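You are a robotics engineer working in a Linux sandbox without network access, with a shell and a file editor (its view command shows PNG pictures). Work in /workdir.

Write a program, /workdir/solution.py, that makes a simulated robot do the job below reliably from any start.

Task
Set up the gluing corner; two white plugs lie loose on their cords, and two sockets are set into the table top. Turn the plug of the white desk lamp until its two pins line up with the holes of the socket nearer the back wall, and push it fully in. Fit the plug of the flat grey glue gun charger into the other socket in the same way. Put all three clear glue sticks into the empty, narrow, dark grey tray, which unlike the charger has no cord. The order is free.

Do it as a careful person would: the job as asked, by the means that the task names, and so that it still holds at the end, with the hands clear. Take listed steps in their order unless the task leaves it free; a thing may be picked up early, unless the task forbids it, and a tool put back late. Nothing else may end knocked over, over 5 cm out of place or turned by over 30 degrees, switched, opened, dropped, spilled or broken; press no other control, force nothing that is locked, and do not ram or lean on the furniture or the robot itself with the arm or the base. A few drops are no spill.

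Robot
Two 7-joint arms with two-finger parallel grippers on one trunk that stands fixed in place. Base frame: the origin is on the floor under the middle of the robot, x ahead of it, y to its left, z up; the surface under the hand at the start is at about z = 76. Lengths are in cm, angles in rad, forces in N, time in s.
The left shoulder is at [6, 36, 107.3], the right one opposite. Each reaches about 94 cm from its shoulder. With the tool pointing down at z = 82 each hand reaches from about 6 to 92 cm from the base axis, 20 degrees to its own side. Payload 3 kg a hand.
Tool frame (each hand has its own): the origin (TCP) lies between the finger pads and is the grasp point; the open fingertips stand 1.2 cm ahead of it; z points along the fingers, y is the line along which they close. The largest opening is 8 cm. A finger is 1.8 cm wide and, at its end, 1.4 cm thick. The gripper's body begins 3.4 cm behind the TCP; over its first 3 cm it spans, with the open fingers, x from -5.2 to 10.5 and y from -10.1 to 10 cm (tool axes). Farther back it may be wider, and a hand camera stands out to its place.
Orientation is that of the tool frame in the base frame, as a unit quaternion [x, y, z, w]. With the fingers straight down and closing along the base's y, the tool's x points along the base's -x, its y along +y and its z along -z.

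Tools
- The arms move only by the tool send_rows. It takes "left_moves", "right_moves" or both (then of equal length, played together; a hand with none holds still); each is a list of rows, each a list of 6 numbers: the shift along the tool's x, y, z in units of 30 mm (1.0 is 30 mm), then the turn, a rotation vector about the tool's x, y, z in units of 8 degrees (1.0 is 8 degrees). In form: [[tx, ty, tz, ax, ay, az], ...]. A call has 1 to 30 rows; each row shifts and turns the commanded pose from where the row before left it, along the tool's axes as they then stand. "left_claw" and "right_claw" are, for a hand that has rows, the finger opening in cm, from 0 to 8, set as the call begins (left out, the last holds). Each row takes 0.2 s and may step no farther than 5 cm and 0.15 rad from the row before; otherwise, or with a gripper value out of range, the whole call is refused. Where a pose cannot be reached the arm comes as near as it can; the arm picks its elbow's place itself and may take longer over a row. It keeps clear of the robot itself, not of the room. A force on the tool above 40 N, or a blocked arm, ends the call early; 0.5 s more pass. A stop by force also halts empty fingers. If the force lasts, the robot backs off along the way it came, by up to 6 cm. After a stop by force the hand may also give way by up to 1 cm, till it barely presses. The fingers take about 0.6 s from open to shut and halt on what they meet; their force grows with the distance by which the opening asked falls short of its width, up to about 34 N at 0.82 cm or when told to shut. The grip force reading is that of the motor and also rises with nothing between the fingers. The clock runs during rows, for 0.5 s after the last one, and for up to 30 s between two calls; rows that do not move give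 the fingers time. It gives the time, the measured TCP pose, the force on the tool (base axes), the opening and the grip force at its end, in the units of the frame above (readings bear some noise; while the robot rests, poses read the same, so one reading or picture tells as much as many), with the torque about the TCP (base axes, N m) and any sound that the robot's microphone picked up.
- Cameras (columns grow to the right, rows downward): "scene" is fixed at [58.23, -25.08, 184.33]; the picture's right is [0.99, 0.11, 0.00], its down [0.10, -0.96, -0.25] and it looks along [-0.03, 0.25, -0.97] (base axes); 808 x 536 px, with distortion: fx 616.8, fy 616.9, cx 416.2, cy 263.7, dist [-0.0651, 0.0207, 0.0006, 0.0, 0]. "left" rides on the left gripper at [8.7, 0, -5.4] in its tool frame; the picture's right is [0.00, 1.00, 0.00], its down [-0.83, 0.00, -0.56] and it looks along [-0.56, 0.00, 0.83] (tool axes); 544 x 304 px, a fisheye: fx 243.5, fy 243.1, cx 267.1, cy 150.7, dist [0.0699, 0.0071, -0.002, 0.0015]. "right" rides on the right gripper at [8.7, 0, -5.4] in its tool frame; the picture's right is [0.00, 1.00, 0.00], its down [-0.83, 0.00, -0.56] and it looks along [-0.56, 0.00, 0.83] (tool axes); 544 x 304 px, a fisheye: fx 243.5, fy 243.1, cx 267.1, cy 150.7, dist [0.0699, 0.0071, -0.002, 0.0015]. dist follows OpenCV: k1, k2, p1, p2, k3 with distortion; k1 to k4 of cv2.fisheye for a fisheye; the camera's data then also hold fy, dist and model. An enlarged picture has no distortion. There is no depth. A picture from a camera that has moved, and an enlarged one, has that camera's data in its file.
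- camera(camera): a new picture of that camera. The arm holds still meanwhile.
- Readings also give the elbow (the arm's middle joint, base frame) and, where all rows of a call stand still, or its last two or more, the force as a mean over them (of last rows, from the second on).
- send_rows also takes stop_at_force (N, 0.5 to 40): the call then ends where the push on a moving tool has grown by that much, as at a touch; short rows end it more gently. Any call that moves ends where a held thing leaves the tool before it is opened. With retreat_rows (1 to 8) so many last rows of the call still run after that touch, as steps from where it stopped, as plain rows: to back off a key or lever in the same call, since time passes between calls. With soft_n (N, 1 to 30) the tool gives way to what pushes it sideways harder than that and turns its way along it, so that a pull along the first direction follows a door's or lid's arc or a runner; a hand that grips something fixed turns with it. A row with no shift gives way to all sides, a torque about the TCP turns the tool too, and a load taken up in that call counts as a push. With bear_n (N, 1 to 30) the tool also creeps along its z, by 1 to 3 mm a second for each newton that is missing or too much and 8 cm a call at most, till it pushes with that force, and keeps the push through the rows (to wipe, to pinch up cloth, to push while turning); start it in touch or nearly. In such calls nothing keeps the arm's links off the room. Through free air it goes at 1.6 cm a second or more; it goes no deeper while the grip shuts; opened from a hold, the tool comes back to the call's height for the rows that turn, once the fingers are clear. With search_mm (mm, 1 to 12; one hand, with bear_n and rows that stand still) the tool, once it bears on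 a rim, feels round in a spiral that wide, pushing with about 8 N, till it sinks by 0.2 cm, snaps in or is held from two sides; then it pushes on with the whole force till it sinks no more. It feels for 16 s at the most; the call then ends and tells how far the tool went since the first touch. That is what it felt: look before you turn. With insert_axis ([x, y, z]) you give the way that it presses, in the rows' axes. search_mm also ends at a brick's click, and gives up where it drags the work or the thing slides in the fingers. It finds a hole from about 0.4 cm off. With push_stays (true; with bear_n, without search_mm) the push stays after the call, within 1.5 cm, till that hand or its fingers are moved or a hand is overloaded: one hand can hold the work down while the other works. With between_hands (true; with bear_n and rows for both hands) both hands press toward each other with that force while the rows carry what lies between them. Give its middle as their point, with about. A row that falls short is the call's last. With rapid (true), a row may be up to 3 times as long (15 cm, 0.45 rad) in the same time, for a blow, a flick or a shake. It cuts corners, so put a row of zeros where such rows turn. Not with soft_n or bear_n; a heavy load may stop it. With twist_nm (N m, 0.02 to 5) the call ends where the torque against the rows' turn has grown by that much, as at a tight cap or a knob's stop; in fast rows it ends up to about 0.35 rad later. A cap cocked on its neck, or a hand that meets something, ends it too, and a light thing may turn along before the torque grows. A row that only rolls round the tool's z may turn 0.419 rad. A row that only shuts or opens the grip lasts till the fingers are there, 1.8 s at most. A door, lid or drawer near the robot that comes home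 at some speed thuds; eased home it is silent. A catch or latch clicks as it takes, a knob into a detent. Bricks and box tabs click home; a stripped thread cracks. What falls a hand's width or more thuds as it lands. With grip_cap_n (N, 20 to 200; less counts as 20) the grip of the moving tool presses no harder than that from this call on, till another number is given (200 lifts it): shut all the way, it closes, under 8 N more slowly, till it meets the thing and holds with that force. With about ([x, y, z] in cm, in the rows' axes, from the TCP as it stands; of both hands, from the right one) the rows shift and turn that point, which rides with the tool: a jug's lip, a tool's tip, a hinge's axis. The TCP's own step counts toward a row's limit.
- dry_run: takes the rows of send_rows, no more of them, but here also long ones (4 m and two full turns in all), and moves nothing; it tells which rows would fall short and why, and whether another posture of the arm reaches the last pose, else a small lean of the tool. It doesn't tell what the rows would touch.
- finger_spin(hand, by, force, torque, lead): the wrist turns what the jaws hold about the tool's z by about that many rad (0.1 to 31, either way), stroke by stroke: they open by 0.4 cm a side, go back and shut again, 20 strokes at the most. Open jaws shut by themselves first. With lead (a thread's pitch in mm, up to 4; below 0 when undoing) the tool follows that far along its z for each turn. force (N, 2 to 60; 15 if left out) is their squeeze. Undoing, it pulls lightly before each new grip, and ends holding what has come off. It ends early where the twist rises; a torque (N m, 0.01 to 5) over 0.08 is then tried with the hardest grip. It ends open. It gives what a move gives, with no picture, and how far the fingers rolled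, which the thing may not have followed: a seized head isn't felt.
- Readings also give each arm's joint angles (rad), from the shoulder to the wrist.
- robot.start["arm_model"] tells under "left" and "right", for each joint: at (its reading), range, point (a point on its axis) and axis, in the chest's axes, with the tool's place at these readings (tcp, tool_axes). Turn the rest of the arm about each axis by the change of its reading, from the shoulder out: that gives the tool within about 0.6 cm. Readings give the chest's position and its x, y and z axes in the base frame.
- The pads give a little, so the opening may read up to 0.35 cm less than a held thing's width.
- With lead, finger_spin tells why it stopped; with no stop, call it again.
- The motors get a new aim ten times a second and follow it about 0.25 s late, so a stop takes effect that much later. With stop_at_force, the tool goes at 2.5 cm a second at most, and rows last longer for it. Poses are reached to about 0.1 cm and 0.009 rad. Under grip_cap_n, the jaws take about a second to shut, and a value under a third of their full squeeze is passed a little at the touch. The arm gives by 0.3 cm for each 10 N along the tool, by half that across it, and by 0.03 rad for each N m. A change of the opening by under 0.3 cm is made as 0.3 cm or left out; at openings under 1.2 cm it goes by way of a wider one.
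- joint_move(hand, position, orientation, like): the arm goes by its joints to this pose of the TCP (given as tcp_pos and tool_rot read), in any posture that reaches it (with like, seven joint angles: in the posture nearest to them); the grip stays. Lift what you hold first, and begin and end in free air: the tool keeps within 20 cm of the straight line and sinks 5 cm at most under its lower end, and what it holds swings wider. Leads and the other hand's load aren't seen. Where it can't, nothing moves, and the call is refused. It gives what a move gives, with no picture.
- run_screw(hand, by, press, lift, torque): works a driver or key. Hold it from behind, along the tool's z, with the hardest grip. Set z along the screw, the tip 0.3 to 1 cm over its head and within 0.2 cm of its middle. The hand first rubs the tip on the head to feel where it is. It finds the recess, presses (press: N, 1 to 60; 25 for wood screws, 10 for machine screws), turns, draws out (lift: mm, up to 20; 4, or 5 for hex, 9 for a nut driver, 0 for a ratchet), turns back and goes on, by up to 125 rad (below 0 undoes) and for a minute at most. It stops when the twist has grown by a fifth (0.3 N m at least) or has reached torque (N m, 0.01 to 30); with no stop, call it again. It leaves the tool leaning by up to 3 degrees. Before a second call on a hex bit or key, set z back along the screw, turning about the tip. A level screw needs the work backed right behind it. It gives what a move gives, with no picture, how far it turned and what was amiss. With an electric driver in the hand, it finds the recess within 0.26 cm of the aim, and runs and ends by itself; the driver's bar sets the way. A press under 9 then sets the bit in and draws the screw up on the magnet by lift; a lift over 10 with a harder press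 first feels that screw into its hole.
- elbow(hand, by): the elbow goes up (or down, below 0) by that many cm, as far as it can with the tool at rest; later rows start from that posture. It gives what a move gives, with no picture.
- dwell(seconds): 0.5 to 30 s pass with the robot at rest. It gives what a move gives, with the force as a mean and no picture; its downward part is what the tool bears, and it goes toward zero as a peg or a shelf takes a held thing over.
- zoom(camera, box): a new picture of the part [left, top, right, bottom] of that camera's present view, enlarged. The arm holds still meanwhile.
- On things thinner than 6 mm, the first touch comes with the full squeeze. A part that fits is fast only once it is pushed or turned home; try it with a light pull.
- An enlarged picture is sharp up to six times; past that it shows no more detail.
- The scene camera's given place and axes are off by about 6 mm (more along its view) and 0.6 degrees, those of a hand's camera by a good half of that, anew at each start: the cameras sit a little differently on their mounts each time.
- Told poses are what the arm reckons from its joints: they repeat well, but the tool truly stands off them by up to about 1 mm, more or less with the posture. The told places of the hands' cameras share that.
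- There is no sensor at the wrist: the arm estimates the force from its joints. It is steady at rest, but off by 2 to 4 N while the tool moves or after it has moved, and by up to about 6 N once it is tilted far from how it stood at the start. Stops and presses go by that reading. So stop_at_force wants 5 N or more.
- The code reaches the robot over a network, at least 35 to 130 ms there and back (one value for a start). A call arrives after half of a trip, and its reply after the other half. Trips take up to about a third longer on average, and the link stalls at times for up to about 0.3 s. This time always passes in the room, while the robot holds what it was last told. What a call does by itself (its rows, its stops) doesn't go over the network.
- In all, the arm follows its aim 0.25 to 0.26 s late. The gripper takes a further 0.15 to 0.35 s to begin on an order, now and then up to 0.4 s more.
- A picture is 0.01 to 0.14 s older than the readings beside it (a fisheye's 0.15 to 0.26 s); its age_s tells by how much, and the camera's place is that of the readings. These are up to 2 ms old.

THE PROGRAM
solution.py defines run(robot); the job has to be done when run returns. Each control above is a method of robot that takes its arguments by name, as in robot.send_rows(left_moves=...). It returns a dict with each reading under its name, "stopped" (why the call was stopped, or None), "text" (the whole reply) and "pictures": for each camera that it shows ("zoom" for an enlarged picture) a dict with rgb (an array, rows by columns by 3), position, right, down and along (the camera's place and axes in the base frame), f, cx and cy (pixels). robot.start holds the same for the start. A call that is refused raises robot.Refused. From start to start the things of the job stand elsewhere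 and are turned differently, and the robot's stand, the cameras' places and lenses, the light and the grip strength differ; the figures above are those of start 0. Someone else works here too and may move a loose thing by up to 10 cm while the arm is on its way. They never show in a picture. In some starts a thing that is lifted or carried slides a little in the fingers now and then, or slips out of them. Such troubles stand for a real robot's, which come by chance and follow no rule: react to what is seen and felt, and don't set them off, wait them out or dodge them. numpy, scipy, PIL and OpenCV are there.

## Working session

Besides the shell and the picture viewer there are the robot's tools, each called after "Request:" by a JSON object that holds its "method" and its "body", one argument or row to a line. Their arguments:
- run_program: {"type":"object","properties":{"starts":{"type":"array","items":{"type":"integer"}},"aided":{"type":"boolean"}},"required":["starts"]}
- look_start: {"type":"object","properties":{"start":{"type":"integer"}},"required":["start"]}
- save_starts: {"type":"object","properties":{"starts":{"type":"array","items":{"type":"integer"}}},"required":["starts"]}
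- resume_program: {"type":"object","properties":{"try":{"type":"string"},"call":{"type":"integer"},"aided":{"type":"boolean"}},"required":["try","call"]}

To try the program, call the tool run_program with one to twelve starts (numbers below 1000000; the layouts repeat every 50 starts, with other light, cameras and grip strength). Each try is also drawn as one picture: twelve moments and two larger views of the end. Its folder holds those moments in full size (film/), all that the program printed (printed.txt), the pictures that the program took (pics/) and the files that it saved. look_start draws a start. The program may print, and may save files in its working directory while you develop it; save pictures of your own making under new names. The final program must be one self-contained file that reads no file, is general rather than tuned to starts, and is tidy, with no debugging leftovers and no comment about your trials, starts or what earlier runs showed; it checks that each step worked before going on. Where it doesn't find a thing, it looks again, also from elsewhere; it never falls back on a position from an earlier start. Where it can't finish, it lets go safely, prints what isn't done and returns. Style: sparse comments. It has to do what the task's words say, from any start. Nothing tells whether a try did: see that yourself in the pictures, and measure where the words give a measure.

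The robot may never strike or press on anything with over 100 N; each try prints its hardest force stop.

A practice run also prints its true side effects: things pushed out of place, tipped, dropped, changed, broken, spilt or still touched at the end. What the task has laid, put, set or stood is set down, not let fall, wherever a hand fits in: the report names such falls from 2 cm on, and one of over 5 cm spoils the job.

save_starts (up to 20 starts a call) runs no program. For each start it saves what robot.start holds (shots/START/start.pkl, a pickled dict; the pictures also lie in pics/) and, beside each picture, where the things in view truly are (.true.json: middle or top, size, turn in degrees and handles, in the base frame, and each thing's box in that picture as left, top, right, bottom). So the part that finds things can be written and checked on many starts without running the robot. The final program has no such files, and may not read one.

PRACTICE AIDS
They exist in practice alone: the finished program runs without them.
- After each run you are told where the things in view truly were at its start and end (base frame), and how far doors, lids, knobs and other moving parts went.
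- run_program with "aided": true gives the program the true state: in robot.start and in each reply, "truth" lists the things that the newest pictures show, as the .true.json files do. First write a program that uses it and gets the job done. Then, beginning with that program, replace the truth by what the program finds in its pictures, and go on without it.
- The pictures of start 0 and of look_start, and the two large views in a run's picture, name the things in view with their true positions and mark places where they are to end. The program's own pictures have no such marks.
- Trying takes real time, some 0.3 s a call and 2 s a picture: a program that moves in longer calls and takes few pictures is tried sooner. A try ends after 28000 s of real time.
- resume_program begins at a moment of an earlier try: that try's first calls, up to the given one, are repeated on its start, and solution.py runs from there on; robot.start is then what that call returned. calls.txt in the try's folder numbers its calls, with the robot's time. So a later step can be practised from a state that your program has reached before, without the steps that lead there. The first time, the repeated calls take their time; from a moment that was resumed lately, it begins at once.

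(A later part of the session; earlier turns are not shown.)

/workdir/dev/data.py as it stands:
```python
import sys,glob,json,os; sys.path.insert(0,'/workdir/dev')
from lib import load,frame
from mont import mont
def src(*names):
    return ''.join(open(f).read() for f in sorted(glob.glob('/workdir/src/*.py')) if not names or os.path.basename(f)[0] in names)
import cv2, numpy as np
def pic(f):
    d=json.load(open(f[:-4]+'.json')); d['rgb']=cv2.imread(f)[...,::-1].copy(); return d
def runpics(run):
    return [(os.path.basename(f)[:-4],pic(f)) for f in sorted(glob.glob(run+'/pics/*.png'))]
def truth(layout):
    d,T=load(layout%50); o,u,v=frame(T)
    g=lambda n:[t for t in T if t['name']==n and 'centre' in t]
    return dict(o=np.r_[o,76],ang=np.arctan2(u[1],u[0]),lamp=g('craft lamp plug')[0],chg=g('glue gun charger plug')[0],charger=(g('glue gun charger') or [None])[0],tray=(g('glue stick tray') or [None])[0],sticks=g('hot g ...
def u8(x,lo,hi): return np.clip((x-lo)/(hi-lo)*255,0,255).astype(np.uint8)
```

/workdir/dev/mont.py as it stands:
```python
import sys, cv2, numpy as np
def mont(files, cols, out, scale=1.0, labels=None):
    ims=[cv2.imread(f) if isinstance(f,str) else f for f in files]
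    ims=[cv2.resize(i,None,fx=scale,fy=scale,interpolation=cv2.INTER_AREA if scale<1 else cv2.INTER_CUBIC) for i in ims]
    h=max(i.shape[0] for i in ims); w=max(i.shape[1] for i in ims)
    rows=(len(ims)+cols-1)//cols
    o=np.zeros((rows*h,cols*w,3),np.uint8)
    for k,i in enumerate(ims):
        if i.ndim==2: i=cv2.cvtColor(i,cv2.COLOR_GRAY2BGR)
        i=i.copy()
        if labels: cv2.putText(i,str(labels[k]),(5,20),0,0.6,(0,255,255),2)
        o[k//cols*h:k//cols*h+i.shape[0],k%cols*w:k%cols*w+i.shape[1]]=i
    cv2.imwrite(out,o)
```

```bash
cd /workdir && cat src/e_find.py
```

```text
# ---------------------------------------------------------------- finding things

SOCKET_SPACING = 19.5
PLATE_HALF = np.array([4.2, 4.2])
PLATE_Z = TABLE_Z + 0.9
HOLES = np.array([[0, -0.95, 0], [0, 0.95, 0]])
TRAY_HALF = np.array([6.5, 3.0, 0.9])
CHARGER_HALF = np.array([5.9, 3.3, 1.05])
CHARGER_RIMS = [((5.9, 3.3), -1.0), ((5.9, 3.3), 0.1), ((4.9, 2.85), 1.05), ((4.55, 2.5), 1.05)]
STICK_HALF, STICK_RADIUS = 5.0, 0.35
# Edges of a finger's black pad, y counted from its gripping face.
PAD_EDGES = np.array([[[0.88, 0.1, 0.93], [0.88, 0.93, 0.93]], [[0.88, 0.93, 0.73], [0.88, 0.93, -0.58]],
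                      [[-0.88, 0.1, -0.58], [-0.88, 0.8, -0.58]], [[0.88, 0.8, -0.58], [-0.88, 0.8, -0.58]]])


class Pose:
    def __init__(self, centre, frame, score=0.0):
        self.centre, self.frame, self.score = np.array(centre, float), frame, score

    def world(self, local):
        return self.centre + np.asarray(local, float) @ self.frame.T

    def carrying(self, other):
        return Pose(self.world(other.centre), self.frame @ other.frame, other.score)

    def inverse(self):
        return Pose(self.local(np.zeros(3)), self.frame.T, self.score)

    def raised(self, height):
        return Pose(self.centre + height * UP, self.frame, self.score)

    def local(self, points):
        return (np.asarray(points, float) - self.centre) @ self.frame

    @property
    def tilt(self):
        return np.arccos(np.clip(self.frame[2, 2], -1, 1))


def rectangle(half, spacing, trim=0.0):
    """Points round a level rectangle, with their outward normals."""
    points, normals = [], []
    for axis, sign in itertools.product((0, 1), (-1, 1)):
        length = half[1 - axis] - trim
        for t in np.linspace(-length, length, int(2 * length / spacing) + 2):
            normals.append(sign * np.eye(3)[axis])
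            points.append(normals[-1] * half[axis] + t * np.eye(3)[1 - axis])
    return np.array(points), np.array(normals)


def outline_maps(top, outline, angles, blur, floor, image=None):
    """For each angle, how clearly a light (above 0) or dark shape lies round each pixel."""
    gy, gx = np.gradient(top.blurred(blur, image))
    level = np.hypot(gx, gy) + floor * top.step / blur
    points, normals = outline
    reach = int(norm(points).max() / top.step) + 2
    maps = []
    for angle in angles:
        turn = yawed(angle - top.angle)
        at = np.rint(points @ turn.T / top.step).astype(int) + reach
        total = 0
        for slope, share in zip((gx, gy), (normals @ turn.T).T):
            kernel = np.zeros((2 * reach + 1,) * 2, np.float32)
            np.add.at(kernel, (at[:, 1], at[:, 0]), -share / len(points))
            total = total + cv2.filter2D(slope / level, -1, kernel, borderType=cv2.BORDER_CONSTANT)
        maps.append(total)
    return np.array(maps)


def filled_maps(top, half, angles, image):
    """For each angle, the mean of an image over an oblong round each pixel."""
    reach = int(norm(half[:2]) / top.step) + 1
    y, x = np.mgrid[-reach:reach + 1, -reach:reach + 1] * top.step
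    kernels = [(np.abs(np.dstack([x, y]) @ yawed(angle - top.angle)[:2, :2]) < half[:2]).all(2) for angle in angles]
    return np.array([cv2.filter2D(image.astype(np.float32), -1, kernel / kernel.sum()) for kernel in kernels])


def peaks(top, maps, angles, apart, count):
    """The best places of a stack of score maps, as level poses."""
    best, found = maps.max(0) * top.seen, []
    for _ in range(count):
        row, column = np.unravel_index(best.argmax(), best.shape)
        if best[row, column] <= 0:
            break
        angle = angles[maps[:, row, column].argmax()]
        found.append(Pose(top.world([column, row]), yawed(angle), best[row, column]))
        cv2.circle(best, (int(column), int(row)), int(apart / top.step), 0, -1)
    return found


def table_candidates(views):
    """Likely places of the pair of sockets, as poses at the far one with x toward the wall."""
    top = TopView(views, [0, 0, PLATE_Z], 0.0, (25, 115), (-105, 75), 0.3)
    angles = np.radians(np.arange(-80, 81, 2.5))
    maps = np.maximum(outline_maps(top, rectangle(PLATE_HALF, top.step, 0.4), angles, 0.3, 0.01), 0)
    maps += np.clip(top.blurred(2.0) - top.blurred(0.7), 0, 0.05) * 3 * (maps > 0.15)
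    for k, angle in enumerate(angles):
        shift = heading(angle)[1::-1] * SOCKET_SPACING / top.step
        near = ndimage.shift(maps[k], np.rint(shift), order=0)
        maps[k] = np.sqrt(maps[k] * near)
    return peaks(top, maps, angles, 5.0, 4)


def fit_socket(view, guess, reach):
    """Refines a socket's place by its plate, its ring and its holes."""
    edge_map = EdgeMap(view, guess.centre, 6.5 + reach)
    points, normals = rectangle(PLATE_HALF - 0.05, 0.8, 0.8)
    points[:, 2] = -0.1
    round_ = heading(np.linspace(0, 2 * np.pi, 16, endpoint=False))
    points = np.concatenate([points, 2.5 * round_, *(hole + 0.28 * round_ for hole in HOLES)])
    tangents = np.cross(UP, np.concatenate([normals, round_, round_, round_]))
    dark = cv2.GaussianBlur(edge_map.grey, (0, 0), 0.7 / edge_map.step)
    dark -= cv2.GaussianBlur(edge_map.grey, (0, 0), 0.15 / edge_map.step)

    def score(x, slack):
        turn, centre = inv(guess.frame @ yawed(x[:, 2])), guess.centre + x[:, None] * [1, 1, 0]
        holes = sample(dark, edge_map.project(centre + HOLES @ turn))
        outline = edge_map.support(centre + points @ turn, tangents @ turn, slack)
        return outline.mean(1) + 0.3 * np.tanh(holes).mean(1)

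    line = np.arange(-reach, reach + 0.01, 0.2)
    x = np.array(list(itertools.product(line, line, (-0.04, 0, 0.04))))
    x = x[np.argsort(-score(x, 0.2))[:3]]
    x, _ = climb(lambda x: score(x, 0.1), x, [0.08, 0.08, 0.02])
    x, value = climb(lambda x: score(x, 0), x[:1], [0.03, 0.03, 0.01])
    return Pose(guess.centre + x[0] * [1, 1, 0], guess.frame @ yawed(x[0, 2]), value[0])


def table_view(views, table, z, step, along=(-74, 9), across=(-14, 64)):
    return TopView(views, [*table.centre[:2], z], bearing(table.frame[:, 0]), along, across, step)


def box_candidates(top, free):
    """Dark, bluish oblongs like the tray and the charger, each with how dark it is inside."""
    angles = np.radians(np.arange(0, 180, 3.0))
    half = (TRAY_HALF + CHARGER_HALF) / 2
    grey, blue = (image - np.median(image[free & top.seen]) for image in (top.grey, top.blurred(0.2, top.blue)))
    tinted = np.clip(blue / 0.05, 0, 1) * np.clip((0.4 - blue) / 0.1, 0, 1)
    maps = -outline_maps(top, rectangle(half, top.step, 0.4), angles, 0.4, 0.06, grey - 3 * np.clip(blue, -0.05, 0.15))
    maps *= filled_maps(top, half - 0.8, angles, tinted) * free
    inside, outside = (rectangle(half + grow, 0.5)[0] for grow in (-1.2, 2.5))
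    found = [box for box in peaks(top, maps, angles, 3.0, 5) if box.score > 0.3]
    for box in found:
        box.dark = (np.percentile(sample(grey, top.pixels(box.world(outside))), 65)
                    - np.percentile(sample(grey, top.pixels(box.world(inside))), 30))
    return found


def spot(view, points, size):
    """How much darker than its surroundings the darkest of these places is."""
    blur = size / view.pixel(points.reshape(-1, 3)[0])
    px = view.project(points)
    return (sample(view.log_grey(3 * blur), px) - sample(view.log_grey(blur), px)).max(-1)


def find_lamp(top):
    """The lamp's round foot, x toward its key."""
    round_ = heading(np.linspace(0, 2 * np.pi, 200, endpoint=False))
    maps = outline_maps(top, (7.6 * round_, round_), [0], 0.35, 0.015)
    for lamp in peaks(top, maps, [0.0], 4.0, 1):
        dark = top.blurred(1.5) - top.blurred(0.5)
        key = np.max([sample(dark, top.pixels(lamp.world(r * round_))) for r in (4.5, 5, 5.5)], 0).argmax()
        if lamp.score > 0.45:
            return Pose(lamp.centre - 2 * UP, yawed(bearing(round_[key])), lamp.score)
    return None


def fit_level(score, guess, reach):
    """Refines a level pose by a score of (centres, frames, slack)."""
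    def value(slack):
        return lambda x: score(guess.centre + x[:, None, :3], inv(guess.frame @ yawed(x[:, 3])), slack)

    line = np.arange(-reach, reach + 0.01, 0.25)
    x = np.array(list(itertools.product(line, line, [0], (-0.06, -0.03, 0, 0.03, 0.06))))
    x = x[np.argsort(-value(0.25)(x))[:6]]
    x, _ = climb(value(0.12), x, [0.12, 0.12, 0, 0.015])
    x, values = climb(value(0), x[:3], [0.05, 0.05, 0, 0.008])
    return Pose(guess.centre + x[0, :3], guess.frame @ yawed(x[0, 3]), values[0])


def fit_tray(view, guess, reach):
    """Refines the tray's pose; the score is the share of its outline that parts dark from light."""
    points, normals = rectangle(TRAY_HALF, 0.4, 0.6)
    walls_in_sight = dot(guess.local(view.position) - points, normals) > 0
    points[:, 2] = np.where(walls_in_sight, -1, 1) * TRAY_HALF[2]
    grey = view.log_grey(0.06 / view.pixel(guess.centre))

    def score(centres, turns, slack):
        outer, inner = (sample(grey, view.project(centres + (points + at * normals) @ turns))
                        for at in (0.2 + slack, -0.2 - slack))
        return np.clip((outer - inner) / 0.4, 0, 1).mean(1)

    return fit_level(score, guess, reach)


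def fit_charger(view, guess):
    """The charger's pose, x toward its cord: the end without the dot. Its two brass contacts score."""
    edge_map = EdgeMap(view, guess.centre, 9.0)
    parts = [rectangle(half, 0.7, 0.6) for half, _ in CHARGER_RIMS]
    points = np.concatenate([part[0] + z * UP for part, (_, z) in zip(parts, CHARGER_RIMS)])
    tangents = np.cross(UP, np.concatenate([part[1] for part in parts]))
    charger = fit_level(lambda centres, turns, slack:
                        edge_map.support(centres + points @ turns, tangents @ turns, slack).mean(1), guess, 1.0)
    top = TopView([view], charger.centre, bearing(charger.frame[:, 0]), (-4, 4), (-2, 2), 0.05)
    brass = top.blurred(0.4, top.blue) - top.blurred(0.08, top.blue)
    contacts = np.minimum(brass[20:60, 36:76], 0.06) + np.minimum(brass[20:60, 84:124], 0.06)
    evidence = max(contacts.max() - 3 * np.percentile(np.abs(brass), 85), 0) / 0.12
    near = np.array(list(itertools.product(np.arange(5.1, 5.9, 0.1), np.arange(-0.4, 0.5, 0.1), [0.1])))
    front, back = (spot(view, charger.world(near * [side, 1, 1]), 0.1) for side in (1, -1))
    return Pose(charger.centre, charger.frame @ yawed(np.pi * (front > back)),
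                guess.score + charger.score + 0.6 * evidence)


# The ways a plug can lie, as its pitch and its roll about the cord.
PLUG_LIES = [(-0.45, 0), (0, 0), (0.45, 0), (0, 1.1), (0, -1.1), (0, 1.57), (0, -1.57), (0, np.pi)]


def plug_candidates(top, free, count):
    angles = np.radians(np.arange(0, 180, 10.0))
    maps = outline_maps(top, rectangle(PLUG_HALF, top.step, 0.4), angles, 0.2, 0.004)
    rough = np.abs(top.blurred(0.1) - top.blurred(0.3))
    maps -= np.minimum(8 * top.blurred(0.6, rough), 0.2)
    grey, blue = (top.blurred(0.6, image) - np.median(image[free]) for image in (top.grey, top.blue))
    return peaks(top, maps * (free & (grey > -0.3) & (np.abs(blue) < 0.055)), angles, 3.0, count)


def fit_plug(view, guess, reach, floor, known=None):
    """Finds the pose of a loose plug near a point, upright or fallen.

    floor gives the height under a place; a known turn counts where the picture hides the cord's sleeve."""
    edge_map = EdgeMap(view, guess, 4.8 + reach)

    def pose(x):
        frames = yawed(x[:, 2]) @ rot(x[:, 3:4] * [1, 0, 0]) @ rot(x[:, 4:5] * [0, 1, 0])
        points, height = guess + x[:, :2] @ edge_map.axes[:2], rest_height(frames) + x[:, 5]
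        return view.at_height(points, floor(view.at_height(points, TABLE_Z + 0.4 + height)) + height), frames

    def score(shape, slack):
        return lambda x: (shape.match(edge_map, *pose(x), slack) - 0.06 * x[:, 3] ** 2
                          - np.minimum(0.15 * x[:, 4] ** 2, 0.04) - 0.015 * np.log1p((x[:, 5] / 0.25) ** 2)
                          - (0 if known is None else 0.12 * (np.cos(x[:, 2] - known) < 0.7)))

    line = np.arange(-reach, reach + 0.01, 0.4)
    yaws = np.arange(24) * np.pi / 12
    starts = []
    for lie, quarter in itertools.product(PLUG_LIES, np.split(yaws, 4)):
        x = np.array([(a, b, yaw, *lie, 0) for a in line for b in line for yaw in quarter])
        starts.append(x[score(ROUGH_PLUG, 0.4)(x).argmax()])
    x, _ = climb(score(ROUGH_PLUG, 0.25), starts, [0.2, 0.2, 0.1, 0.2, 0.12, 0.1], 5, 30)
    x, _ = climb(score(ROUGH_PLUG, 0.15), x[:14], [0.1, 0.1, 0.06, 0.1, 0.08, 0.15], 5)
    x, _ = climb(score(FINE_PLUG, 0.08), x[:7], [0.06, 0.06, 0.04, 0.08, 0.08, 0.3], 8)
    x, values = climb(score(FINE_PLUG, 0), x[:3], [0.02, 0.02, 0.015, 0.03, 0.03, 0.15], 8)
    centres, frames = pose(x)
    return Pose(centres[0], frames[0], values[0])


def fit_plugged(view, socket):
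    """The pose of a plug whose pins are in a socket's holes, however deep."""
    edge_map = EdgeMap(view, socket.centre + 2 * UP, 5.5)

    def pose(x):
        return socket.world(SEATED + x[:, :3]), socket.frame @ yawed(x[:, 3])

    def score(slack):
        return lambda x: (FINE_PLUG.match(edge_map, *pose(x), slack, PLATE_Z + 0.1) - 0.3 * norm(x[:, :2]) ** 2
                          - np.abs(x[:, 2] - np.clip(x[:, 2], -0.1, PIN_LENGTH)) - np.cos(x[:, 3]) ** 2)

    x = [(0, 0, height, turn) for height in (0, 0.5, 1.0, 1.5) for turn in (np.pi / 2, -np.pi / 2)]
    x, _ = climb(score(0.12), x, [0.12, 0.12, 0.15, 0.02])
    x, values = climb(score(0), x[:4], [0.04, 0.04, 0.08, 0.01], 8)
    centres, frames = pose(x)
    return Pose(centres[0], frames[0], values[0])


def fit_held_plug(view, tool, guess, floor=-np.inf):
    """A plug's pose in the tool frame; the pads leave it free only in their own plane."""
    edge_map = EdgeMap(view, tool.world(guess.centre), 4.6)
    flush = rot(np.cross(guess.frame[:, 0], [0, np.sign(guess.frame[1, 0]), 0])) @ guess.frame

    def pose(x):
        return guess.centre * [1, 0, 1] + x[:, :3], rot(x[:, 3:]) @ flush

    def score(shape, slack):
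        def value(x):
            centres, frames = pose(x)
            doubt = np.log1p((x / [1.5, 0.2, 1.5, 0.06, 0.7, 0.06]) ** 2).sum(1)
            return shape.match(edge_map, tool.world(centres), tool.frame @ frames, slack, floor) - 0.03 * doubt
        return value

    line = np.arange(-1.5, 1.51, 0.15)
    pitches = np.radians(np.arange(-40, 41, 5))
    x = np.array(list(itertools.product(line, [0], line, [0], pitches, [0])))
    values = score(ROUGH_PLUG, 0.15)(x).reshape(-1, len(pitches))
    x = x.reshape(-1, len(pitches), 6)[values.argmax(0), np.arange(len(pitches))]
    x, _ = climb(score(FINE_PLUG, 0.08), x, [0.08, 0.05, 0.08, 0.03, 0.04, 0.03], 9)
    x, values = climb(score(FINE_PLUG, 0), x[:6], [0.03, 0.02, 0.03, 0.005, 0.02, 0.005], 12, 60, 0.8)
    centres, frames = pose(x)
    return Pose(centres[0], frames[0], values[0])


def faint_marks(top, free):
    """Fine detail of the plain surface, and a mask of where the surface is plain."""
    scaled = np.clip((top.grey - np.median(top.grey[free])) * 100 + 170, 0, 255).astype(np.uint8)
    coarse = cv2.medianBlur(scaled, 2 * int(1.0 / top.step) + 1)
    jump = cv2.morphologyEx(coarse, cv2.MORPH_GRADIENT, np.ones((2 * int(0.2 / top.step) + 1,) * 2))
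    tint = top.blurred(0.15, top.blue)
    plain = free & top.seen & (jump < 11) & (np.abs(scaled - coarse.astype(int)) < 28)
    plain &= ndimage.binary_erosion(np.abs(tint - np.percentile(tint[free], 65)) < 0.08, border_value=1,
                                    iterations=int(0.2 / top.step) + 1)
    parts, _ = ndimage.label(plain)
    plain &= (np.bincount(parts.ravel()) * top.step ** 2 > 15)[parts]
    weight = plain.astype(np.float32)
    fine, wide = (top.blurred(cm, top.grey * weight) / (top.blurred(cm, weight) + 1e-6) for cm in (0.08, 0.35))
    return (fine - wide) * weight, weight


def stick_candidates(top, free, angles, count):
    """Faint straight marks that are as long as a glue stick and end there."""
    fine, weight = faint_marks(top, free)
    if not weight.any():
        return []
    noise = np.median(np.abs(fine[weight > 0]))
    height, width = fine.shape
    size = int(np.hypot(height, width))
    cells = lambda cm: int(round(cm / top.step))
    across = lambda image: cv2.blur(image, (1, cells(0.55) * 2 + 1))
    maps = []
    for angle in angles:
        warp = cv2.getRotationMatrix2D((width / 2, height / 2), np.degrees(angle - top.angle), 1)
        warp[:, 2] += (size - np.array([width, height])) / 2
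        piece, valid = (cv2.blur(cv2.warpAffine(image, warp, (size, size)), (cells(1.0) * 2 + 1, 1))
                        for image in (fine, weight))
        inner, known = ([np.roll(image, cells(at), 1) for at in (-4, -2, 0, 2, 4)] for image in (piece, valid))
        mean, share = sum(inner) / np.maximum(sum(known), 3), across(sum(known) / 5)
        power = across(mean * mean)
        misfit = across(sum((part - mean * w) ** 2 for part, w in zip(inner, known))) / 5
        beyond = sum(np.abs(across(np.roll(piece, cells(at), 1) * mean)) for at in (-6.4, 6.4))
        beside = np.minimum(np.roll(power, cells(1.3), 0), np.roll(power, -cells(1.3), 0))
        value = (power - misfit - beyond) / (power + 2 * beside + noise ** 2 + (power / 0.04) ** 2 + 1e-9)
        value *= power / (cv2.dilate(power, np.ones((cells(2), 1))) + 1e-12) * np.minimum(share + 0.1, 1)
        maps.append(cv2.warpAffine(value, warp, (width, height), flags=cv2.WARP_INVERSE_MAP | 1) * free)
    found = []
    for stick in peaks(top, np.array(maps), angles, 1.2, 4 * count):
        if all(segment_gap(stick, other) > 1.0 for other in found):
            found.append(stick)
    return found[:count]


def segment_gap(a, b):
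    """Mean distance of one stick's middle part from another stick's line."""
    local = b.local(a.world(np.outer((-2, 0, 2), [1, 0, 0])))
    return box_distance(local[:, :2], np.array([STICK_HALF, 0])).mean()


def fit_stick(view, guess):
    """Refines a stick's place; the score tells how crisp and how well bounded its mark is."""
    step = 0.05
    top = TopView([view], guess.centre, bearing(guess.frame[:, 0]), (-9, 9.01), (-3, 3.01), step)
    fine, weight = faint_marks(top, top.seen)
    along, across = np.arange(-180, 181) * step, np.arange(-40, 41) * step

    def strip(image, slope):
        px = np.stack(np.broadcast_arrays(along + 9, across[:, None] + 3 + slope * along), -1)
        return sample(image, px / step)

    def profile(patch, valid, span):
        return (patch * valid)[:, span].sum(1) / (valid[:, span].sum(1) + 10)

    middle, core = np.abs(along) < 4, np.abs(across) < 1.0
    slope = max(np.linspace(-0.08, 0.08, 33),
                key=lambda s: norm(np.diff(profile(strip(fine, s), strip(weight, s), middle))[core[1:]]))
    patch, valid = strip(fine, slope), strip(weight, slope)
    shape = profile(patch, valid, middle)
    crisp = shape - ndimage.gaussian_filter1d(shape, 0.1 / step)
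    energy = ndimage.uniform_filter1d(crisp ** 2, int(0.9 / step))
    offset = across[(ndimage.gaussian_filter1d(energy, 4) * core).argmax()]
    near = np.abs(across - offset) < 0.6
    presence = shape[near] @ patch[near] / (shape[near] @ shape[near] + 1e-12)
    evidence = np.clip(presence - 0.5, -0.6, 0.6) * valid[near].mean(0) ** 2
    fit = ndimage.uniform_filter1d(evidence, int(2 * STICK_HALF / step) + 1, mode="constant")
    shift = along[(fit - 0.001 * along ** 2 - (np.abs(along) > 2)).argmax()]
    inside = np.abs(along - shift) < STICK_HALF
    ends = np.abs(np.abs(along - shift) - STICK_HALF - 1.5) < 1.2
    known = valid[near].mean(0) ** 2
    bounded = (evidence[inside].sum() / (known[inside].sum() + 1)
               - (evidence + 0.5 * known)[ends].sum() / (known[ends].sum() + 1))
    floor = np.median(np.abs(crisp[np.abs(across - offset) > 0.9])) + 1e-4
    yellow = strip(np.log((top.rgb[..., 1] + 6) / (top.rgb[..., 2] + 6)), slope)
    sides = [(np.abs(across - offset - s) < 0.3)[:, None] & inside & (valid > 0.9) for s in (-1, 1)]
    border = abs(np.median(yellow[sides[0]]) - np.median(yellow[sides[1]])) if min(map(np.sum, sides)) > 500 else 0
    score = min(crisp[near].std() / floor / 7, shape[near].std() / 0.01, bounded / 0.35, 0.02 / (border + 1e-6), 1)
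    return Pose(guess.world([shift, offset + slope * shift, 0]), guess.frame @ yawed(slope), score)
```

```bash
cd /workdir && cat src/g_robot.py src/b_kin.py
```

```text
# ---------------------------------------------------------------- the robot

class Setback(Exception):
    """A step did not work out; the scene has to be looked at again."""


def waypoint(centre, frame):
    """A tool pose as six numbers: place, lean and azimuth."""
    swing, azimuth = swing_twist(frame)
    return np.concatenate([centre, swing[..., :2], azimuth[..., None]], -1)


def waypoint_frame(point):
    return from_swing_twist(point[..., 3:] * [1, 1, 0], point[..., 5])


def near_turn(point, other):
    """The same waypoint, its azimuth counted within half a turn of another's."""
    return np.r_[point[:5], other[5] + wrap(point[5] - other[5])]


def step_count(a, b, shift, turn):
    return int(np.ceil(max(norm((b - a)[..., :3]).max() / shift, norm((b - a)[..., 3:]).max() / turn)))


class Rig:
    """Passes calls on to the robot and keeps its latest readings."""

    def __init__(self, robot):
        self.robot, self.state = robot, dict(robot.start)
        self.arms = [Arm(self, "right"), Arm(self, "left")]
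        self.overhead = Camera(self, "scene")

    def call(self, name, **arguments):
        try:
            reply = getattr(self.robot, name)(**arguments)
        except self.robot.Refused as refusal:
            raise Setback(f"{name} was refused: {refusal}")
        if "clock" in reply:
            self.state = {key: value for key, value in self.state.items() if "mean" not in key}
            self.state.update(reply)
        note_call(name, arguments, reply)  # dbg
        return reply


class Camera:
    """Takes pictures and corrects them for the way the camera really sits."""

    def __init__(self, rig, name):
        self.rig, self.name = rig, name
        self.shift, self.turn = np.zeros(3), np.zeros(3)
        self.wide = View(rig.state["pictures"][name])

    def present(self):
        return self.wide.corrected(self.shift, self.turn)

    def picture(self):
        self.wide = View(self.rig.call("camera", camera=self.name)["pictures"][self.name])
        return self.present()

    def enlarge(self, low, high):
        size = self.wide.size
        extent = np.minimum(high - low, size)
        low = np.clip(low, 0, size - extent)
        box = [int(value) for value in (*low, *(low + extent))]
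        reply = self.rig.call("zoom", camera=self.name, box=box)
        return View(reply["pictures"]["zoom"]).corrected(self.shift, self.turn)

    def zoom(self, point, radius):
        view = self.present()
        middle = view.project(point)
        if not view.shows(point, -20):
            raise Setback(f"the {self.name} camera does not see the place")
        half = max(radius / norm(point - view.position) * view.focal[0] * 1.1, 45)
        half = half * np.array([1.5 if self.name == "scene" else 1, 1])
        return self.enlarge(middle - half, middle + half)

    def tiles(self, points, detail):
        """A plain picture, and enlarged ones that cover these points with pixels of about that size."""
        view = self.picture()
        px = view.project(points[view.shows(points, 0)])
        if not len(px):
            return [view]
        side = min(1, detail / view.pixel(points.mean(0))) * view.size
        low, high = px.min(0) - 4, px.max(0) + 4
        counts = np.ceil((high - low) / side).astype(int)
        side = (high - low) / counts
        corners = [low + side * at for at in np.ndindex(*counts)]
        return [view] + [self.enlarge(corner - 5, corner + side + 5) for corner in corners
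                         if ((px > corner) & (px < corner + side)).all(1).any()]


class HandCamera(Camera):
    def __init__(self, arm):
        super().__init__(arm.rig, arm.name)
        self.arm, self.calibrated = arm, False
        self.place, self.axes = arm.pose.local(self.wide.position), self.wide.axes @ arm.pose.frame

    def present(self):
        tool = self.arm.pose
        self.wide.position, self.wide.axes = tool.world(self.place), self.axes @ tool.frame.T
        return super().present()

    def calibrate(self):
        """Finds the camera's mounting error from the edges of the finger pads."""
        if self.calibrated:
            return
        tool, gap = self.arm.pose, self.arm.gap
        view = self.zoom(tool.centre, gap / 2 + 1.8)
        edge_map = EdgeMap(view, tool.centre, gap / 2 + 2.3)
        ends = np.concatenate([(PAD_EDGES + [0, gap / 2, 0]) * [1, side, 1] for side in (-1, 1)])
        share = np.linspace(0.1, 0.9, 6)[:, None, None]
        points = tool.world(ends[:, 0] + share * (ends[:, 1] - ends[:, 0])).reshape(-1, 3)
        tangents = np.tile(unit(ends[:, 1] - ends[:, 0]) @ tool.frame.T, (6, 1))

        def score(x, slack):
            shift, turn = x[:, None, :3] @ view.axes, rot(x[:, 3:] @ view.axes)
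            seen_at = (points - view.position - shift) @ turn + view.position
            doubt = norm(x[:, :3] / 0.35) ** 2 + norm(x[:, 3:] / 0.005) ** 2
            return edge_map.support(seen_at, tangents, slack).mean(1) - 0.002 * doubt

        x = np.zeros((5, 6))
        for slack, spread in ((0.2, 0.3), (0.08, 0.1), (0, 0.04)):
            x, values = climb(lambda x: score(x, slack), x, [spread] * 3 + [0.003] * 3, 9, 100)
        note("calibrate", self.name, x[0, :3], np.degrees(x[0, 3:]), values[0])  # dbg
        if values[0] > 0.4:
            self.shift, self.turn, self.calibrated = x[0, :3], x[0, 3:], True


class Arm:
    def __init__(self, rig, name):
        self.rig, self.name = rig, name
        self.side = 1 if name == "left" else -1
        self.chain = Chain(rig.state["arm_model"][name], np.array(rig.state["chest position"]))
        self.camera = HandCamera(self)
        self.first = {"position": self.reading("tcp_pos").tolist(), "orientation": self.reading("tool_rot").tolist(),
                      "like": self.joints.tolist()}

    def reading(self, key):
        return np.array(self.rig.state[f"{self.name}_{key}"], float)

    @property
    def pose(self):
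        return Pose(self.reading("tcp_pos"), Rotation.from_quat(self.reading("tool_rot")).as_matrix())

    @property
    def point(self):
        return waypoint(self.pose.centre, self.pose.frame)

    @property
    def joints(self):
        return self.reading("joint angles")

    @property
    def gap(self):
        return float(self.reading("finger_gap"))

    @property
    def force(self):
        return self.reading("mean force" if f"{self.name}_mean force" in self.rig.state else "ft_force")

    def send(self, rows, claw=None, **options):
        options[f"{self.name}_moves"] = np.asarray(rows, float).tolist()
        if claw is not None:
            options[f"{self.name}_claw"] = float(claw)
        return self.rig.call("send_rows", **options)

    def grip(self, claw):
        self.send(np.zeros((1, 6)), claw)

    def follow(self, path, claw=None, pace=1.0, **options):
        """Moves through waypoints, the first of which is the present pose; True if it got to the end."""
        points = [path[0]]
        for a, b in zip(path[:-1], path[1:]):
            if norm(b - a) > 1e-4:
                points += list(np.linspace(a, b, step_count(a, b, 4 * pace, 0.13 * pace) + 1)[1:])
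        points = np.array(points + points[-1:] * (len(points) == 1))
        while len(points) > 1:
            frames = waypoint_frame(points[:31])
            rows = np.concatenate([turned(inv(frames[:-1]), np.diff(points[:31, :3], axis=0)) / 3,
                                   np.degrees(rotvec(inv(frames[:-1]) @ frames[1:])) / 8], 1)
            reply = self.send(rows, claw, **options)
            if reply["stopped"]:
                return False
            short = re.search(r"out of reach.*?row (\d+)", reply["text"])
            points = points[max(int(short[1]), 1) if short else len(rows):].copy()
            if short:
                points[0] = near_turn(self.point, points[0])
                if step_count(points[0], points[min(1, len(points) - 1)], 4.9, 0.145) > 1:
                    return False
        return True

    def go(self, centre, frame=None, claw=None, pace=1.0, **options):
        """A short, straight move."""
        goal = waypoint(np.asarray(centre, float), self.pose.frame if frame is None else frame)
        return self.follow([self.point, near_turn(goal, self.point)], claw, pace, **options)

    def unwind(self):
        """Goes back to the arm's first posture, by its joints once the hand is near there."""
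        path = np.tile(self.point, (4, 1))
        path[1:, 2], path[2:, :2], path[3, 2] = max(path[0, 2], TRANSIT_Z + 3), self.first["position"][:2], 104
        self.follow(path)
        self.rig.call("joint_move", hand=self.name, **self.first)

    def nudge(self, shift, **options):
        """Shifts the commanded pose, which under load is not the measured one, and rests there."""
        count = int(norm(shift) / 0.3) + 1
        row = np.r_[shift @ self.pose.frame / 3 / count, 0, 0, 0]
        return self.send([row] * count + [np.zeros(6)] * 2, **options)


# ---------------------------------------------------------------- arm model

class Chain:
    """Kinematics of one arm, for whole batches of postures."""

    def __init__(self, model, chest):
        self.zero = np.array(model["at"])
        self.low, self.high = np.array(model["range"]).T
        self.points = np.array(model["point"]) + chest
        self.axes = unit(model["axis"])
        self.tcp = np.array(model["tcp"]) + chest
        self.frame = Rotation.from_matrix(np.array(model["tool_axes"]).T).as_matrix()
        self.shoulder = self.points[1]
        cross = np.cross(self.axes[:, None], np.eye(3)).transpose(0, 2, 1)
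        self.cross, self.cross2 = cross, cross @ cross

    def forward(self, q):
        R, t = np.tile(np.eye(3), (len(q), 1, 1)), np.zeros((len(q), 3))
        sin, cos = np.sin(q - self.zero), np.cos(q - self.zero)
        points, axes = [], []
        for i in range(7):
            points.append(R @ self.points[i] + t)
            axes.append(R @ self.axes[i])
            R = R @ (np.eye(3) + sin[:, i, None, None] * self.cross[i]
                     + (1 - cos[:, i, None, None]) * self.cross2[i])
            t = points[-1] - R @ self.points[i]
        return R @ self.tcp + t, R @ self.frame, np.stack(points, 1), np.stack(axes, 1)

    def track(self, q, p, R, rounds=3):
        """Least-change joint steps toward a pose, as the arm itself takes them."""
        low, high = self.low + 0.03, self.high - 0.03
        low[3] = 0.47
        for k in range(rounds + 1):
            now_p, now_R, points, axes = self.forward(q)
            slip = np.cross(now_R, R, axis=1).sum(2) / 2
            error = np.concatenate([(p - now_p) / 100, slip], 1)
            if k == rounds:
                return q, np.maximum(norm(p - now_p), 20 * norm(slip))
            J = inv(np.concatenate([np.cross(axes, now_p[:, None] - points) / 100, axes], 2))
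            for _ in range(2):
                solved = np.linalg.solve(J @ inv(J) + 2e-5 * np.eye(6), error[..., None])
                step = (inv(J) @ solved)[..., 0]
                free = ((q > low) | (step > 0)) & ((q < high) | (step < 0))
                if free.all():
                    break
                J = J * free[:, None]
            step *= np.minimum(1, 0.25 / (np.abs(step).max(1, keepdims=True) + 1e-9))
            q = np.clip(q + step, low, high)

    def overturn(self, wrist):
        """How far these angles of the last joint lie beyond its range."""
        return np.maximum(self.low[6] - wrist, wrist - self.high[6])

    def spare_reach(self, p, R):
        """How much farther the arm could stretch with the tool at this pose."""
        z = R[..., 2]
        d = self.shoulder - p + 20.7 * z
        along = dot(d, z)
        return 71.95 - np.hypot(along, norm(d - along[..., None] * z) - 8.8)

    def links(self, q):
        """Spheres (centres, radii) that cover the arm from the shoulder to the flange."""
        p, R, points, axes = self.forward(q)
        shoulder, upper, elbow, wrist = (points[:, i] for i in (1, 2, 3, 5))
        fore = axes[:, 4] * np.sign(dot(axes[:, 4], wrist - elbow))[:, None]
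        side, z = axes[:, 5], R[..., 2]
        balls = [(shoulder + f * (upper - shoulder), 6.5) for f in (0.3, 0.55, 0.8)]
        balls += [(elbow + s * axes[:, 3], 6.2) for s in (-5, 0, 5)]
        balls += [(wrist - s * fore, 5.8) for s in (32, 27, 22)]
        balls += [(wrist - s * fore + 8 * side, r) for s, r in ((19, 3.6), (14, 3.4), (9, 3.8), (4, 4.4))]
        balls += [(wrist + s * side, 5.0) for s in (0, 4, 7.5)]
        balls += [(p - s * z, 4.7) for s in (13, 16.5, 20.7, 24.5)]
        return np.stack([c for c, _ in balls], 1), np.array([r for _, r in balls])


def hand_spheres(gap):
    """Spheres (centres in the tool frame, radii) that cover the hand, its camera and fingers."""
    balls = [(x, y, z, 1.2) for y in (-9, -6.8, -4.5, -2.2, 0, 2.2, 4.5, 6.8, 9)
             for z, w in ((-4.7, 0.8), (-7.2, 1.0), (-9.5, 1.6)) for x in (-w, w)]
    balls += [(x, y, z, 0.6) for x in (-4.7, -3.2) for y in (-1.4, 0, 1.4) for z in (-5.0, -6.4, -7.8)]
    balls += [(9.1, 0, -6.7, 2.2), (6.3, 0, -8.3, 1.0), (-4.6, 4.6, -12.6, 2.8), (-4.6, -4.6, -12.6, 1.0)]
    body = len(balls)
    for s in (-1, 1):
        balls += [(x, s * (gap / 2 + y), z, 0.4) for x in (-0.5, 0.5) for y in (0.4, 1.0) for z in (0.8, 0)]
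        balls += [(0, s * (gap / 2 + y), z, r) for y, z, r in ((1.2, -1.2, 0.95), (1.8, -2.5, 1.05))]
    balls = np.array(balls)
    return balls[:, :3], balls[:, 3], body
```

```bash
cd /workdir && grep -n "^[A-Z_]* *=\|^[A-Z_, ]* = " src/d_fit.py; sed -n '/^def rest_height/,/^$/p' src/d_fit.py; cat dev/t_rod.py; cat dev/t_plan.py; cat dev/ed.py; cat dev/lg.sh
```

```text
6:    BINS = 16
84:PLUG_HALF = np.array([1.8, 2.0, 1.2])
85:PLUG_ROUND, PIN_RADIUS = 0.62, 0.21
86:PIN_LENGTH, PIN_TIPS = 1.9, np.array([[-0.95, 0, -3.1], [0.95, 0, -3.1]])
87:SEATED = np.array([0, 0, PLUG_HALF[2]])
88:SLEEVE_END, SLEEVE_RADIUS = np.array([0, -3.35, 0.15]), 0.55
148:ROUGH_PLUG, FINE_PLUG = PlugShape(4), PlugShape(8)
def rest_height(frames):
    """Height of a plug's middle over the level surface that it rests on."""
    up = frames[..., 2, :]
    body = np.abs(up) @ (PLUG_HALF - PLUG_ROUND) + PLUG_ROUND
    return np.maximum(np.maximum(body, (-up @ PIN_TIPS.T).max(-1)), SLEEVE_RADIUS - up @ SLEEVE_END)

from replay import *
exec(open('rod.py').read())
import re
runs={}
for r in records('01[0-9]_*',['survey']): runs.setdefault(r.run,[]).append(r)
cases=[]
for name,R in runs.items():
    log=open('../runs/%s/log.txt'%name).read().split('\n')
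    for a,b in zip(R[:-1],R[1:]):
        for n in PLUGS:
            A,B=a.scene,b.scene
            if n in A.plugs and n in B.plugs and n in A.devices and n in B.devices and len(A.cords[n]) and norm(A.plugs[n].centre-B.plugs[n].centre)>3 and norm((B.plugs[n].centre-B.sockets[n].centre)[:2])<1.5:
                turns=[float(l.split()[-1]) for l in log if 'carry cost' in l and a.n<int(l[1:].split()[0])<b.n]
                t=np.radians(sum(turns)); t+=wrap(bearing(B.plugs[n].frame[:,0])-bearing(A.plugs[n].frame[:,0])-t)
                if turns and not(b.start==209 and n=='charger'): cases.append((name,n,a,b,t))
def sim(c,grip):
    name,n,a,b,t=c; A,B=a.scene,b.scene
    C=Cord(A.plugs[n],A.cords[n],A.outlet(n),A.devices[n],CORD_LENGTH[n]-1.5)
    s,tr=C.move(C.rest[None],C.ends[None],0,np.r_[(B.plugs[n].centre-A.plugs[n].centre)[:2],t][None],grip if n=='charger' else HOLD)
    return C,s,tr
for grip in (0.01,0.02,0.03,0.045,0.07,0.1):
    e=[]
    for c in cases:
        if c[1]=='charger':
            C,s,tr=sim(c,grip); B=c[3].scene; e.append(norm(tr[-1,0,1,:2]-B.devices['charger'].centre[:2]))
    print(grip,np.array(e).round(0),np.mean(e))
imgs=[]
for c in cases:
    name,n,a,b,t=c; C,s,tr=sim(c,float(sys.argv[1])); S=b.scene; o=S.table.local(S.sockets[n].centre)[0]
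    top=table_view(b.views,S.table,77.5,0.12,(o-24,o+14),(-10,28)); im=np.clip(top.rgb*150/np.median(top.rgb),0,255).astype(np.uint8)[...,::-1].copy()
    P=lambda pts:np.rint(top.pixels(np.c_[pts,np.full(len(pts),77.5)])).astype(np.int32)
    cv2.polylines(im,[P(C.joints(s)[0])],False,(0,0,255),2); cv2.polylines(im,[P(C.joints(C.rest[None])[0])],False,(255,100,0),1)
    imgs.append(label(im[::-1].copy(),'%s/%d %.0f'%(name[1:3],a.start,np.degrees(t))))
sheet(imgs,6,(260,260))
import sys; sys.path.insert(0,'/workdir/dev')
from data import *
import time
exec(src())
def note(*a): pass
def check(*a): pass
def note_call(*a): pass
class FR:
    def __init__(s,d): s.start=d
def one(i):
    T=truth(i); J=Job(FR(T['start'])); table=Pose(T['o']+[0,0,.9],yawed(T['ang'])); S=J.scene=Scene(table)
    S.plugs={n:Pose(np.r_[T[k]['centre'][:2],79.05],yawed(np.radians(T[k]['yaw']))) for n,k in (('lamp','lamp'),('charger','chg'))}
    S.devices['lamp']=Pose(table.world([-3,25,-.9]),table.frame@yawed(np.pi))
    if T['charger']: S.devices['charger']=Pose(T['charger']['centre'],yawed(np.radians(T['charger']['yaw'])))
    out=[]; t=time.time(); arm=J.rig.arms[0]
    for n in PLUGS:
        S.windings[n]=0; B=S.blocks(n+' plug'); P=S.plugs[n]
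        pl=J.plan_plug(B,n,P)
        out.append('NONE' if not pl else '%.1f pitch %d off %.1f turn %d W %d>%d drag %.0f %s'%(pl.cost,np.degrees(np.arcsin(pl.grasp.frame[2,0])),pl.grasp.centre[1],np.degrees(pl.goal.turn),np.degrees(S.winding(n,P)),np.degrees(S.winding(n,P,pl.goal)),S.drag(n,pl.goal),('PIVOT' if pl.goal.seat else '')+(' FETCH %s'%table.local(pl.goal.centre)[:2].round() if pl.handling is PLUG_CORNERS else '')+(' skew %d'%np.degrees(pl.skew) if pl.skew else '')))
    return '%d %s %.0fs'%(i,' | '.join(out),time.time()-t)
from multiprocessing import Pool
with Pool(2) as p:
    for r in p.imap(one,list(map(int,sys.argv[1:])) or range(50)): print(r)
import os; os.chdir('/workdir')
def sub(p,a,b,n=1):
    s=open(p).read(); assert s.count(a)>=1,(p,a); open(p,'w').write(s.replace(a,b) if n==0 else s.replace(a,b,n))
def between(p,a,b,new):
    s=open(p).read(); i=s.index(a); j=s.index(b,i) if b else len(s); open(p,'w').write(s[:i]+new+s[j:])
A,B,C,D,E,F,G,H,I,J=['src/'+n+'.py' for n in 'a_geom b_kin c_cam d_fit e_find f_cord g_robot h_plan i_scene j_job'.split()]
#!/bin/bash
# lg.sh RUN [from-pattern]: the plug part of a log
f=$(ls -d /workdir/runs/$1*| head -1)/log.txt
sed -n "/STEP ${2:-\(lamp\|charger\)}/,\$p" $f | grep -v "\] push \|\] boxes\|\] sticks\|\] windings\|TRUTH socket" | sed 's/      TRUTH craft/ T/; s/      TRUTH glue gun/ T/; s/stopped: stopped in//; s/(right hand): the force on the tool//' | cut -c1-${3:-150}
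```

```bash
cd /workdir && cat dev/replay.py dev/sv.py dev/t_lay.py dev/dbg.py; ls runs 2>/dev/null | tail -30; ls
```

```text
import sys,time,pickle,types; sys.path.insert(0,'/workdir/dev')
from data import *
exec(src())
def note(*a): pass
check=dump=note_call=note
np.set_printoptions(precision=2,suppress=True,linewidth=170)
def records(pattern,kinds):
    for run in sorted(glob.glob(f'/workdir/runs/{pattern}')):
        if not os.path.exists(run+'/dump.pkl'): continue
        if not os.path.exists(run+'/keys.json'):
            json.dump({int(cv2.imread(f)[::7,::11].astype(int).sum()):f for f in glob.glob(run+'/pics/*.png')},open(run+'/keys.json','w'))
        keys=json.load(open(run+'/keys.json'))
        def make(x):
            t,v=x
            if t=='view':
                o=View.__new__(View); vars(o).update(v); o.cache={}; o.file=keys[str(v['key'])]; o.rgb=cv2.imread(o.file)[...,::-1].copy(); return o
            if t=='pose': return Pose(*v)
            if t=='scene':
                o=Scene(make(v['table'])); vars(o).update({k:make(w) for k,w in v.items()}); return o
            if t=='dict': return {k:make(w) for k,w in v.items()}
            if t=='list': return [make(w) for w in v]
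            return v
        with open(run+'/dump.pkl','rb') as f:
            while True:
                try: kind,n,tr,things=pickle.load(f)
                except EOFError: break
                if kind in kinds:
                    r=types.SimpleNamespace(**make(things)); r.kind,r.n,r.truth,r.run=kind,n,tr or [],os.path.basename(run); r.start=int(run.split('start')[-1]); yield r
def nearest(r,name,p):
    T=[t for t in r.truth if t['name'].endswith(name) and 'centre' in t and t.get('size')]
    return min(T,key=lambda t:norm(np.array(t['centre'])-p)) if T else None
def draw_plug(view,pose,img=None,colour=(0,0,255)):
    img=view.rgb[...,::-1].copy() if img is None else img
    pts,w=FINE_PLUG.outline(pose.local(view.position)[None])[:2]
    for p in view.project(pose.world(pts[0][w[0]>0])): cv2.circle(img,(int(round(p[0])),int(round(p[1]))),1,colour,-1)
    return img
def sheet(imgs,cols,size=(400,400),out='/workdir/dev/a.png'):
    imgs=[cv2.resize(i,size,interpolation=cv2.INTER_AREA) for i in imgs]; imgs+=[imgs[0]*0]*(-len(imgs)%cols)
    cv2.imwrite(out,np.vstack([np.hstack(imgs[i:i+cols]) for i in range(0,len(imgs),cols)]))
def label(img,text,s=0.8): cv2.putText(img,str(text),(5,int(28*s)),0,s,(0,255,255),2); return img
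# sv.py RUNPATTERN [indices] : top views of the surveys, with what was recognised
from replay import *
imgs=[]; want=[int(a) for a in sys.argv[2].split(',')] if len(sys.argv)>2 and sys.argv[2]!='all' else None
ur=eval(sys.argv[3]) if len(sys.argv)>3 else (-62,10,-16,36)
runs={}
for r in records(sys.argv[1],['survey']): runs.setdefault(r.run,[]).append(r)
for R in runs.values():
  for k in (want if want else range(len(R))):
    if k>=len(R): continue
    r=R[k]; S=r.scene; top=table_view(r.views,S.table,77.5,0.09,ur[:2],ur[2:])
    im=np.clip(top.rgb*150/np.median(top.rgb),0,255).astype(np.uint8)[...,::-1].copy()
    P=lambda p:tuple(int(v) for v in top.pixels(p))
    for n,c in zip(PLUGS,((0,0,255),(255,0,0))):
        if n in S.plugs:
            cv2.line(im,P(S.plugs[n].centre),P(S.plugs[n].world([0,-2,0])),c,2)
            for q in S.cords[n][::3]: cv2.circle(im,P(q),2,c,-1)
        if n in S.devices: cv2.circle(im,P(S.outlet(n)),6,c,1)
    if S.tray: cv2.circle(im,P(S.tray.centre),5,(0,255,0),2)
    for s in S.sticks: cv2.circle(im,P(s.centre),8,(0,255,0),1)
    imgs.append(label(im[::-1].copy(),'%d/%d'%(r.start,r.n)))
h,w=imgs[0].shape[:2]; cols=int(sys.argv[4]) if len(sys.argv)>4 else 2; W=1560//cols
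sheet(imgs,cols,(W,W*h//w))
from replay import *
ids=eval(sys.argv[1]); cols=int(sys.argv[2]); imgs=[]
for i in ids:
    T=truth(i); v=View(T['start']['pictures']['scene']); tb=Pose(T['o']+[0,0,.9],yawed(T['ang']))
    top=table_view([v],tb,77.5,0.15,(-60,10),(-18,32))
    im=np.clip((top.rgb/np.median(top.rgb)-0.3)*220,0,255).astype(np.uint8)[...,::-1].copy()
    P=lambda p:tuple(int(x) for x in top.pixels(np.array(p,float)))
    cv2.circle(im,P(T['lamp']['centre']),4,(0,0,255),-1); cv2.circle(im,P(T['chg']['centre']),4,(255,0,0),-1)
    imgs.append(label(im[::-1].copy(),i,1.1))
W=1560//cols; sheet(imgs,cols,(W,W*50//70))


import re as _re, time as _time
_S = {"clock": 0, "n": 0, "truth": None, "pic": 0}


def _fmt(x):
    if isinstance(x, np.ndarray): return "[" + " ".join(_fmt(v) for v in x) + "]"
    if isinstance(x, (float, np.floating)): return f"{x:.2f}"
    if isinstance(x, (list, tuple)): return "(" + " ".join(_fmt(v) for v in x) + ")"
    return str(x)


def note(*a):
    with open("log.txt", "a") as f:
        f.write(f"[{_S['n']} {_S['clock']:.0f}s] " + " ".join(_fmt(x) for x in a) + "\n")


def note_call(name, arguments, reply):
    _S["n"] += 1
    _S["clock"] = reply.get("clock", _S["clock"])
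    if reply.get("truth"): _S["truth"] = reply["truth"]
    if reply.get("stopped"): note("   stopped:", reply["stopped"][:110])
    for line in reply["text"].split("\n"):
        if name not in ("zoom", "camera") and not line.startswith(("left_", "right_", "chest", "clock", "right joints", "left joints", "stopped in", "stops so far", "hardest press")):
            note("   text:", line[:200])


def check(name, centre, frame=None):
    things = [t for t in _S["truth"] or [] if t["name"].endswith(name) and "centre" in t and t.get("size")]
    if not things: return
    t = min(things, key=lambda t: norm(np.array(t["centre"]) - centre))
    extra = [] if frame is None else ["yaw err", wrap(np.degrees(bearing(frame[:, 0])) - t["yaw"], 360 if "plug" in name else 180), "tilt", np.degrees(np.arccos(min(frame[2, 2], 1))), "true", t["tilt"]]
    note("      TRUTH", t["name"], "err", centre - t["centre"], "z", t["centre"][2], *extra)


def _plain(x):
    if isinstance(x, View):
        return ("view", {**{k: v for k, v in vars(x).items() if k not in ("rgb", "cache")}, "key": int(x.rgb[::7, ::11].astype(int).sum())})
    if isinstance(x, Pose): return ("pose", (x.centre, x.frame, x.score))
    if isinstance(x, Scene): return ("scene", {k: _plain(v) for k, v in vars(x).items()})
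    if isinstance(x, dict): return ("dict", {k: _plain(v) for k, v in x.items()})
    if isinstance(x, (list, tuple)): return ("list", [_plain(v) for v in x])
    return ("raw", x)


def dump(kind, **things):
    import pickle
    with open("dump.pkl", "ab") as f:
        pickle.dump((kind, _S["n"], _S["truth"], _plain(things)), f)
009_start111
009_start118
009_start120
009_start138
009_start143
010_start0
010_start13
011_start13
012_start13
013_start49
014_start0
014_start13
014_start14
014_start8
015_start0
015_start13
015_start24
015_start29
015_start5
015_start8
016_start204
016_start206
016_start209
016_start210
016_start211
016_start212
016_start24
016_start29
016_start5
016_start8
dev
pics
runs
shots
solution.py
src
start0
```

```bash
cd /workdir/dev && python3 t_lay.py "range(25)" 5 && cp a.png b.png && python3 t_lay.py "range(25,50)" 5 && cat data.py | head -50
```

```text
import sys,glob,json,os; sys.path.insert(0,'/workdir/dev')
from lib import load,frame
from mont import mont
def src(*names):
    return ''.join(open(f).read() for f in sorted(glob.glob('/workdir/src/*.py')) if not names or os.path.basename(f)[0] in names)
import cv2, numpy as np
def pic(f):
    d=json.load(open(f[:-4]+'.json')); d['rgb']=cv2.imread(f)[...,::-1].copy(); return d
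def runpics(run):
    return [(os.path.basename(f)[:-4],pic(f)) for f in sorted(glob.glob(run+'/pics/*.png'))]
def truth(layout):
    d,T=load(layout%50); o,u,v=frame(T)
    g=lambda n:[t for t in T if t['name']==n and 'centre' in t]
    return dict(o=np.r_[o,76],ang=np.arctan2(u[1],u[0]),lamp=g('craft lamp plug')[0],chg=g('glue gun charger plug')[0],charger=(g('glue gun charger') or [None])[0],tray=(g('glue stick tray') or [None])[0],sticks=g('hot glue stick'),start=d)
def u8(x,lo,hi): return np.clip((x-lo)/(hi-lo)*255,0,255).astype(np.uint8)
```

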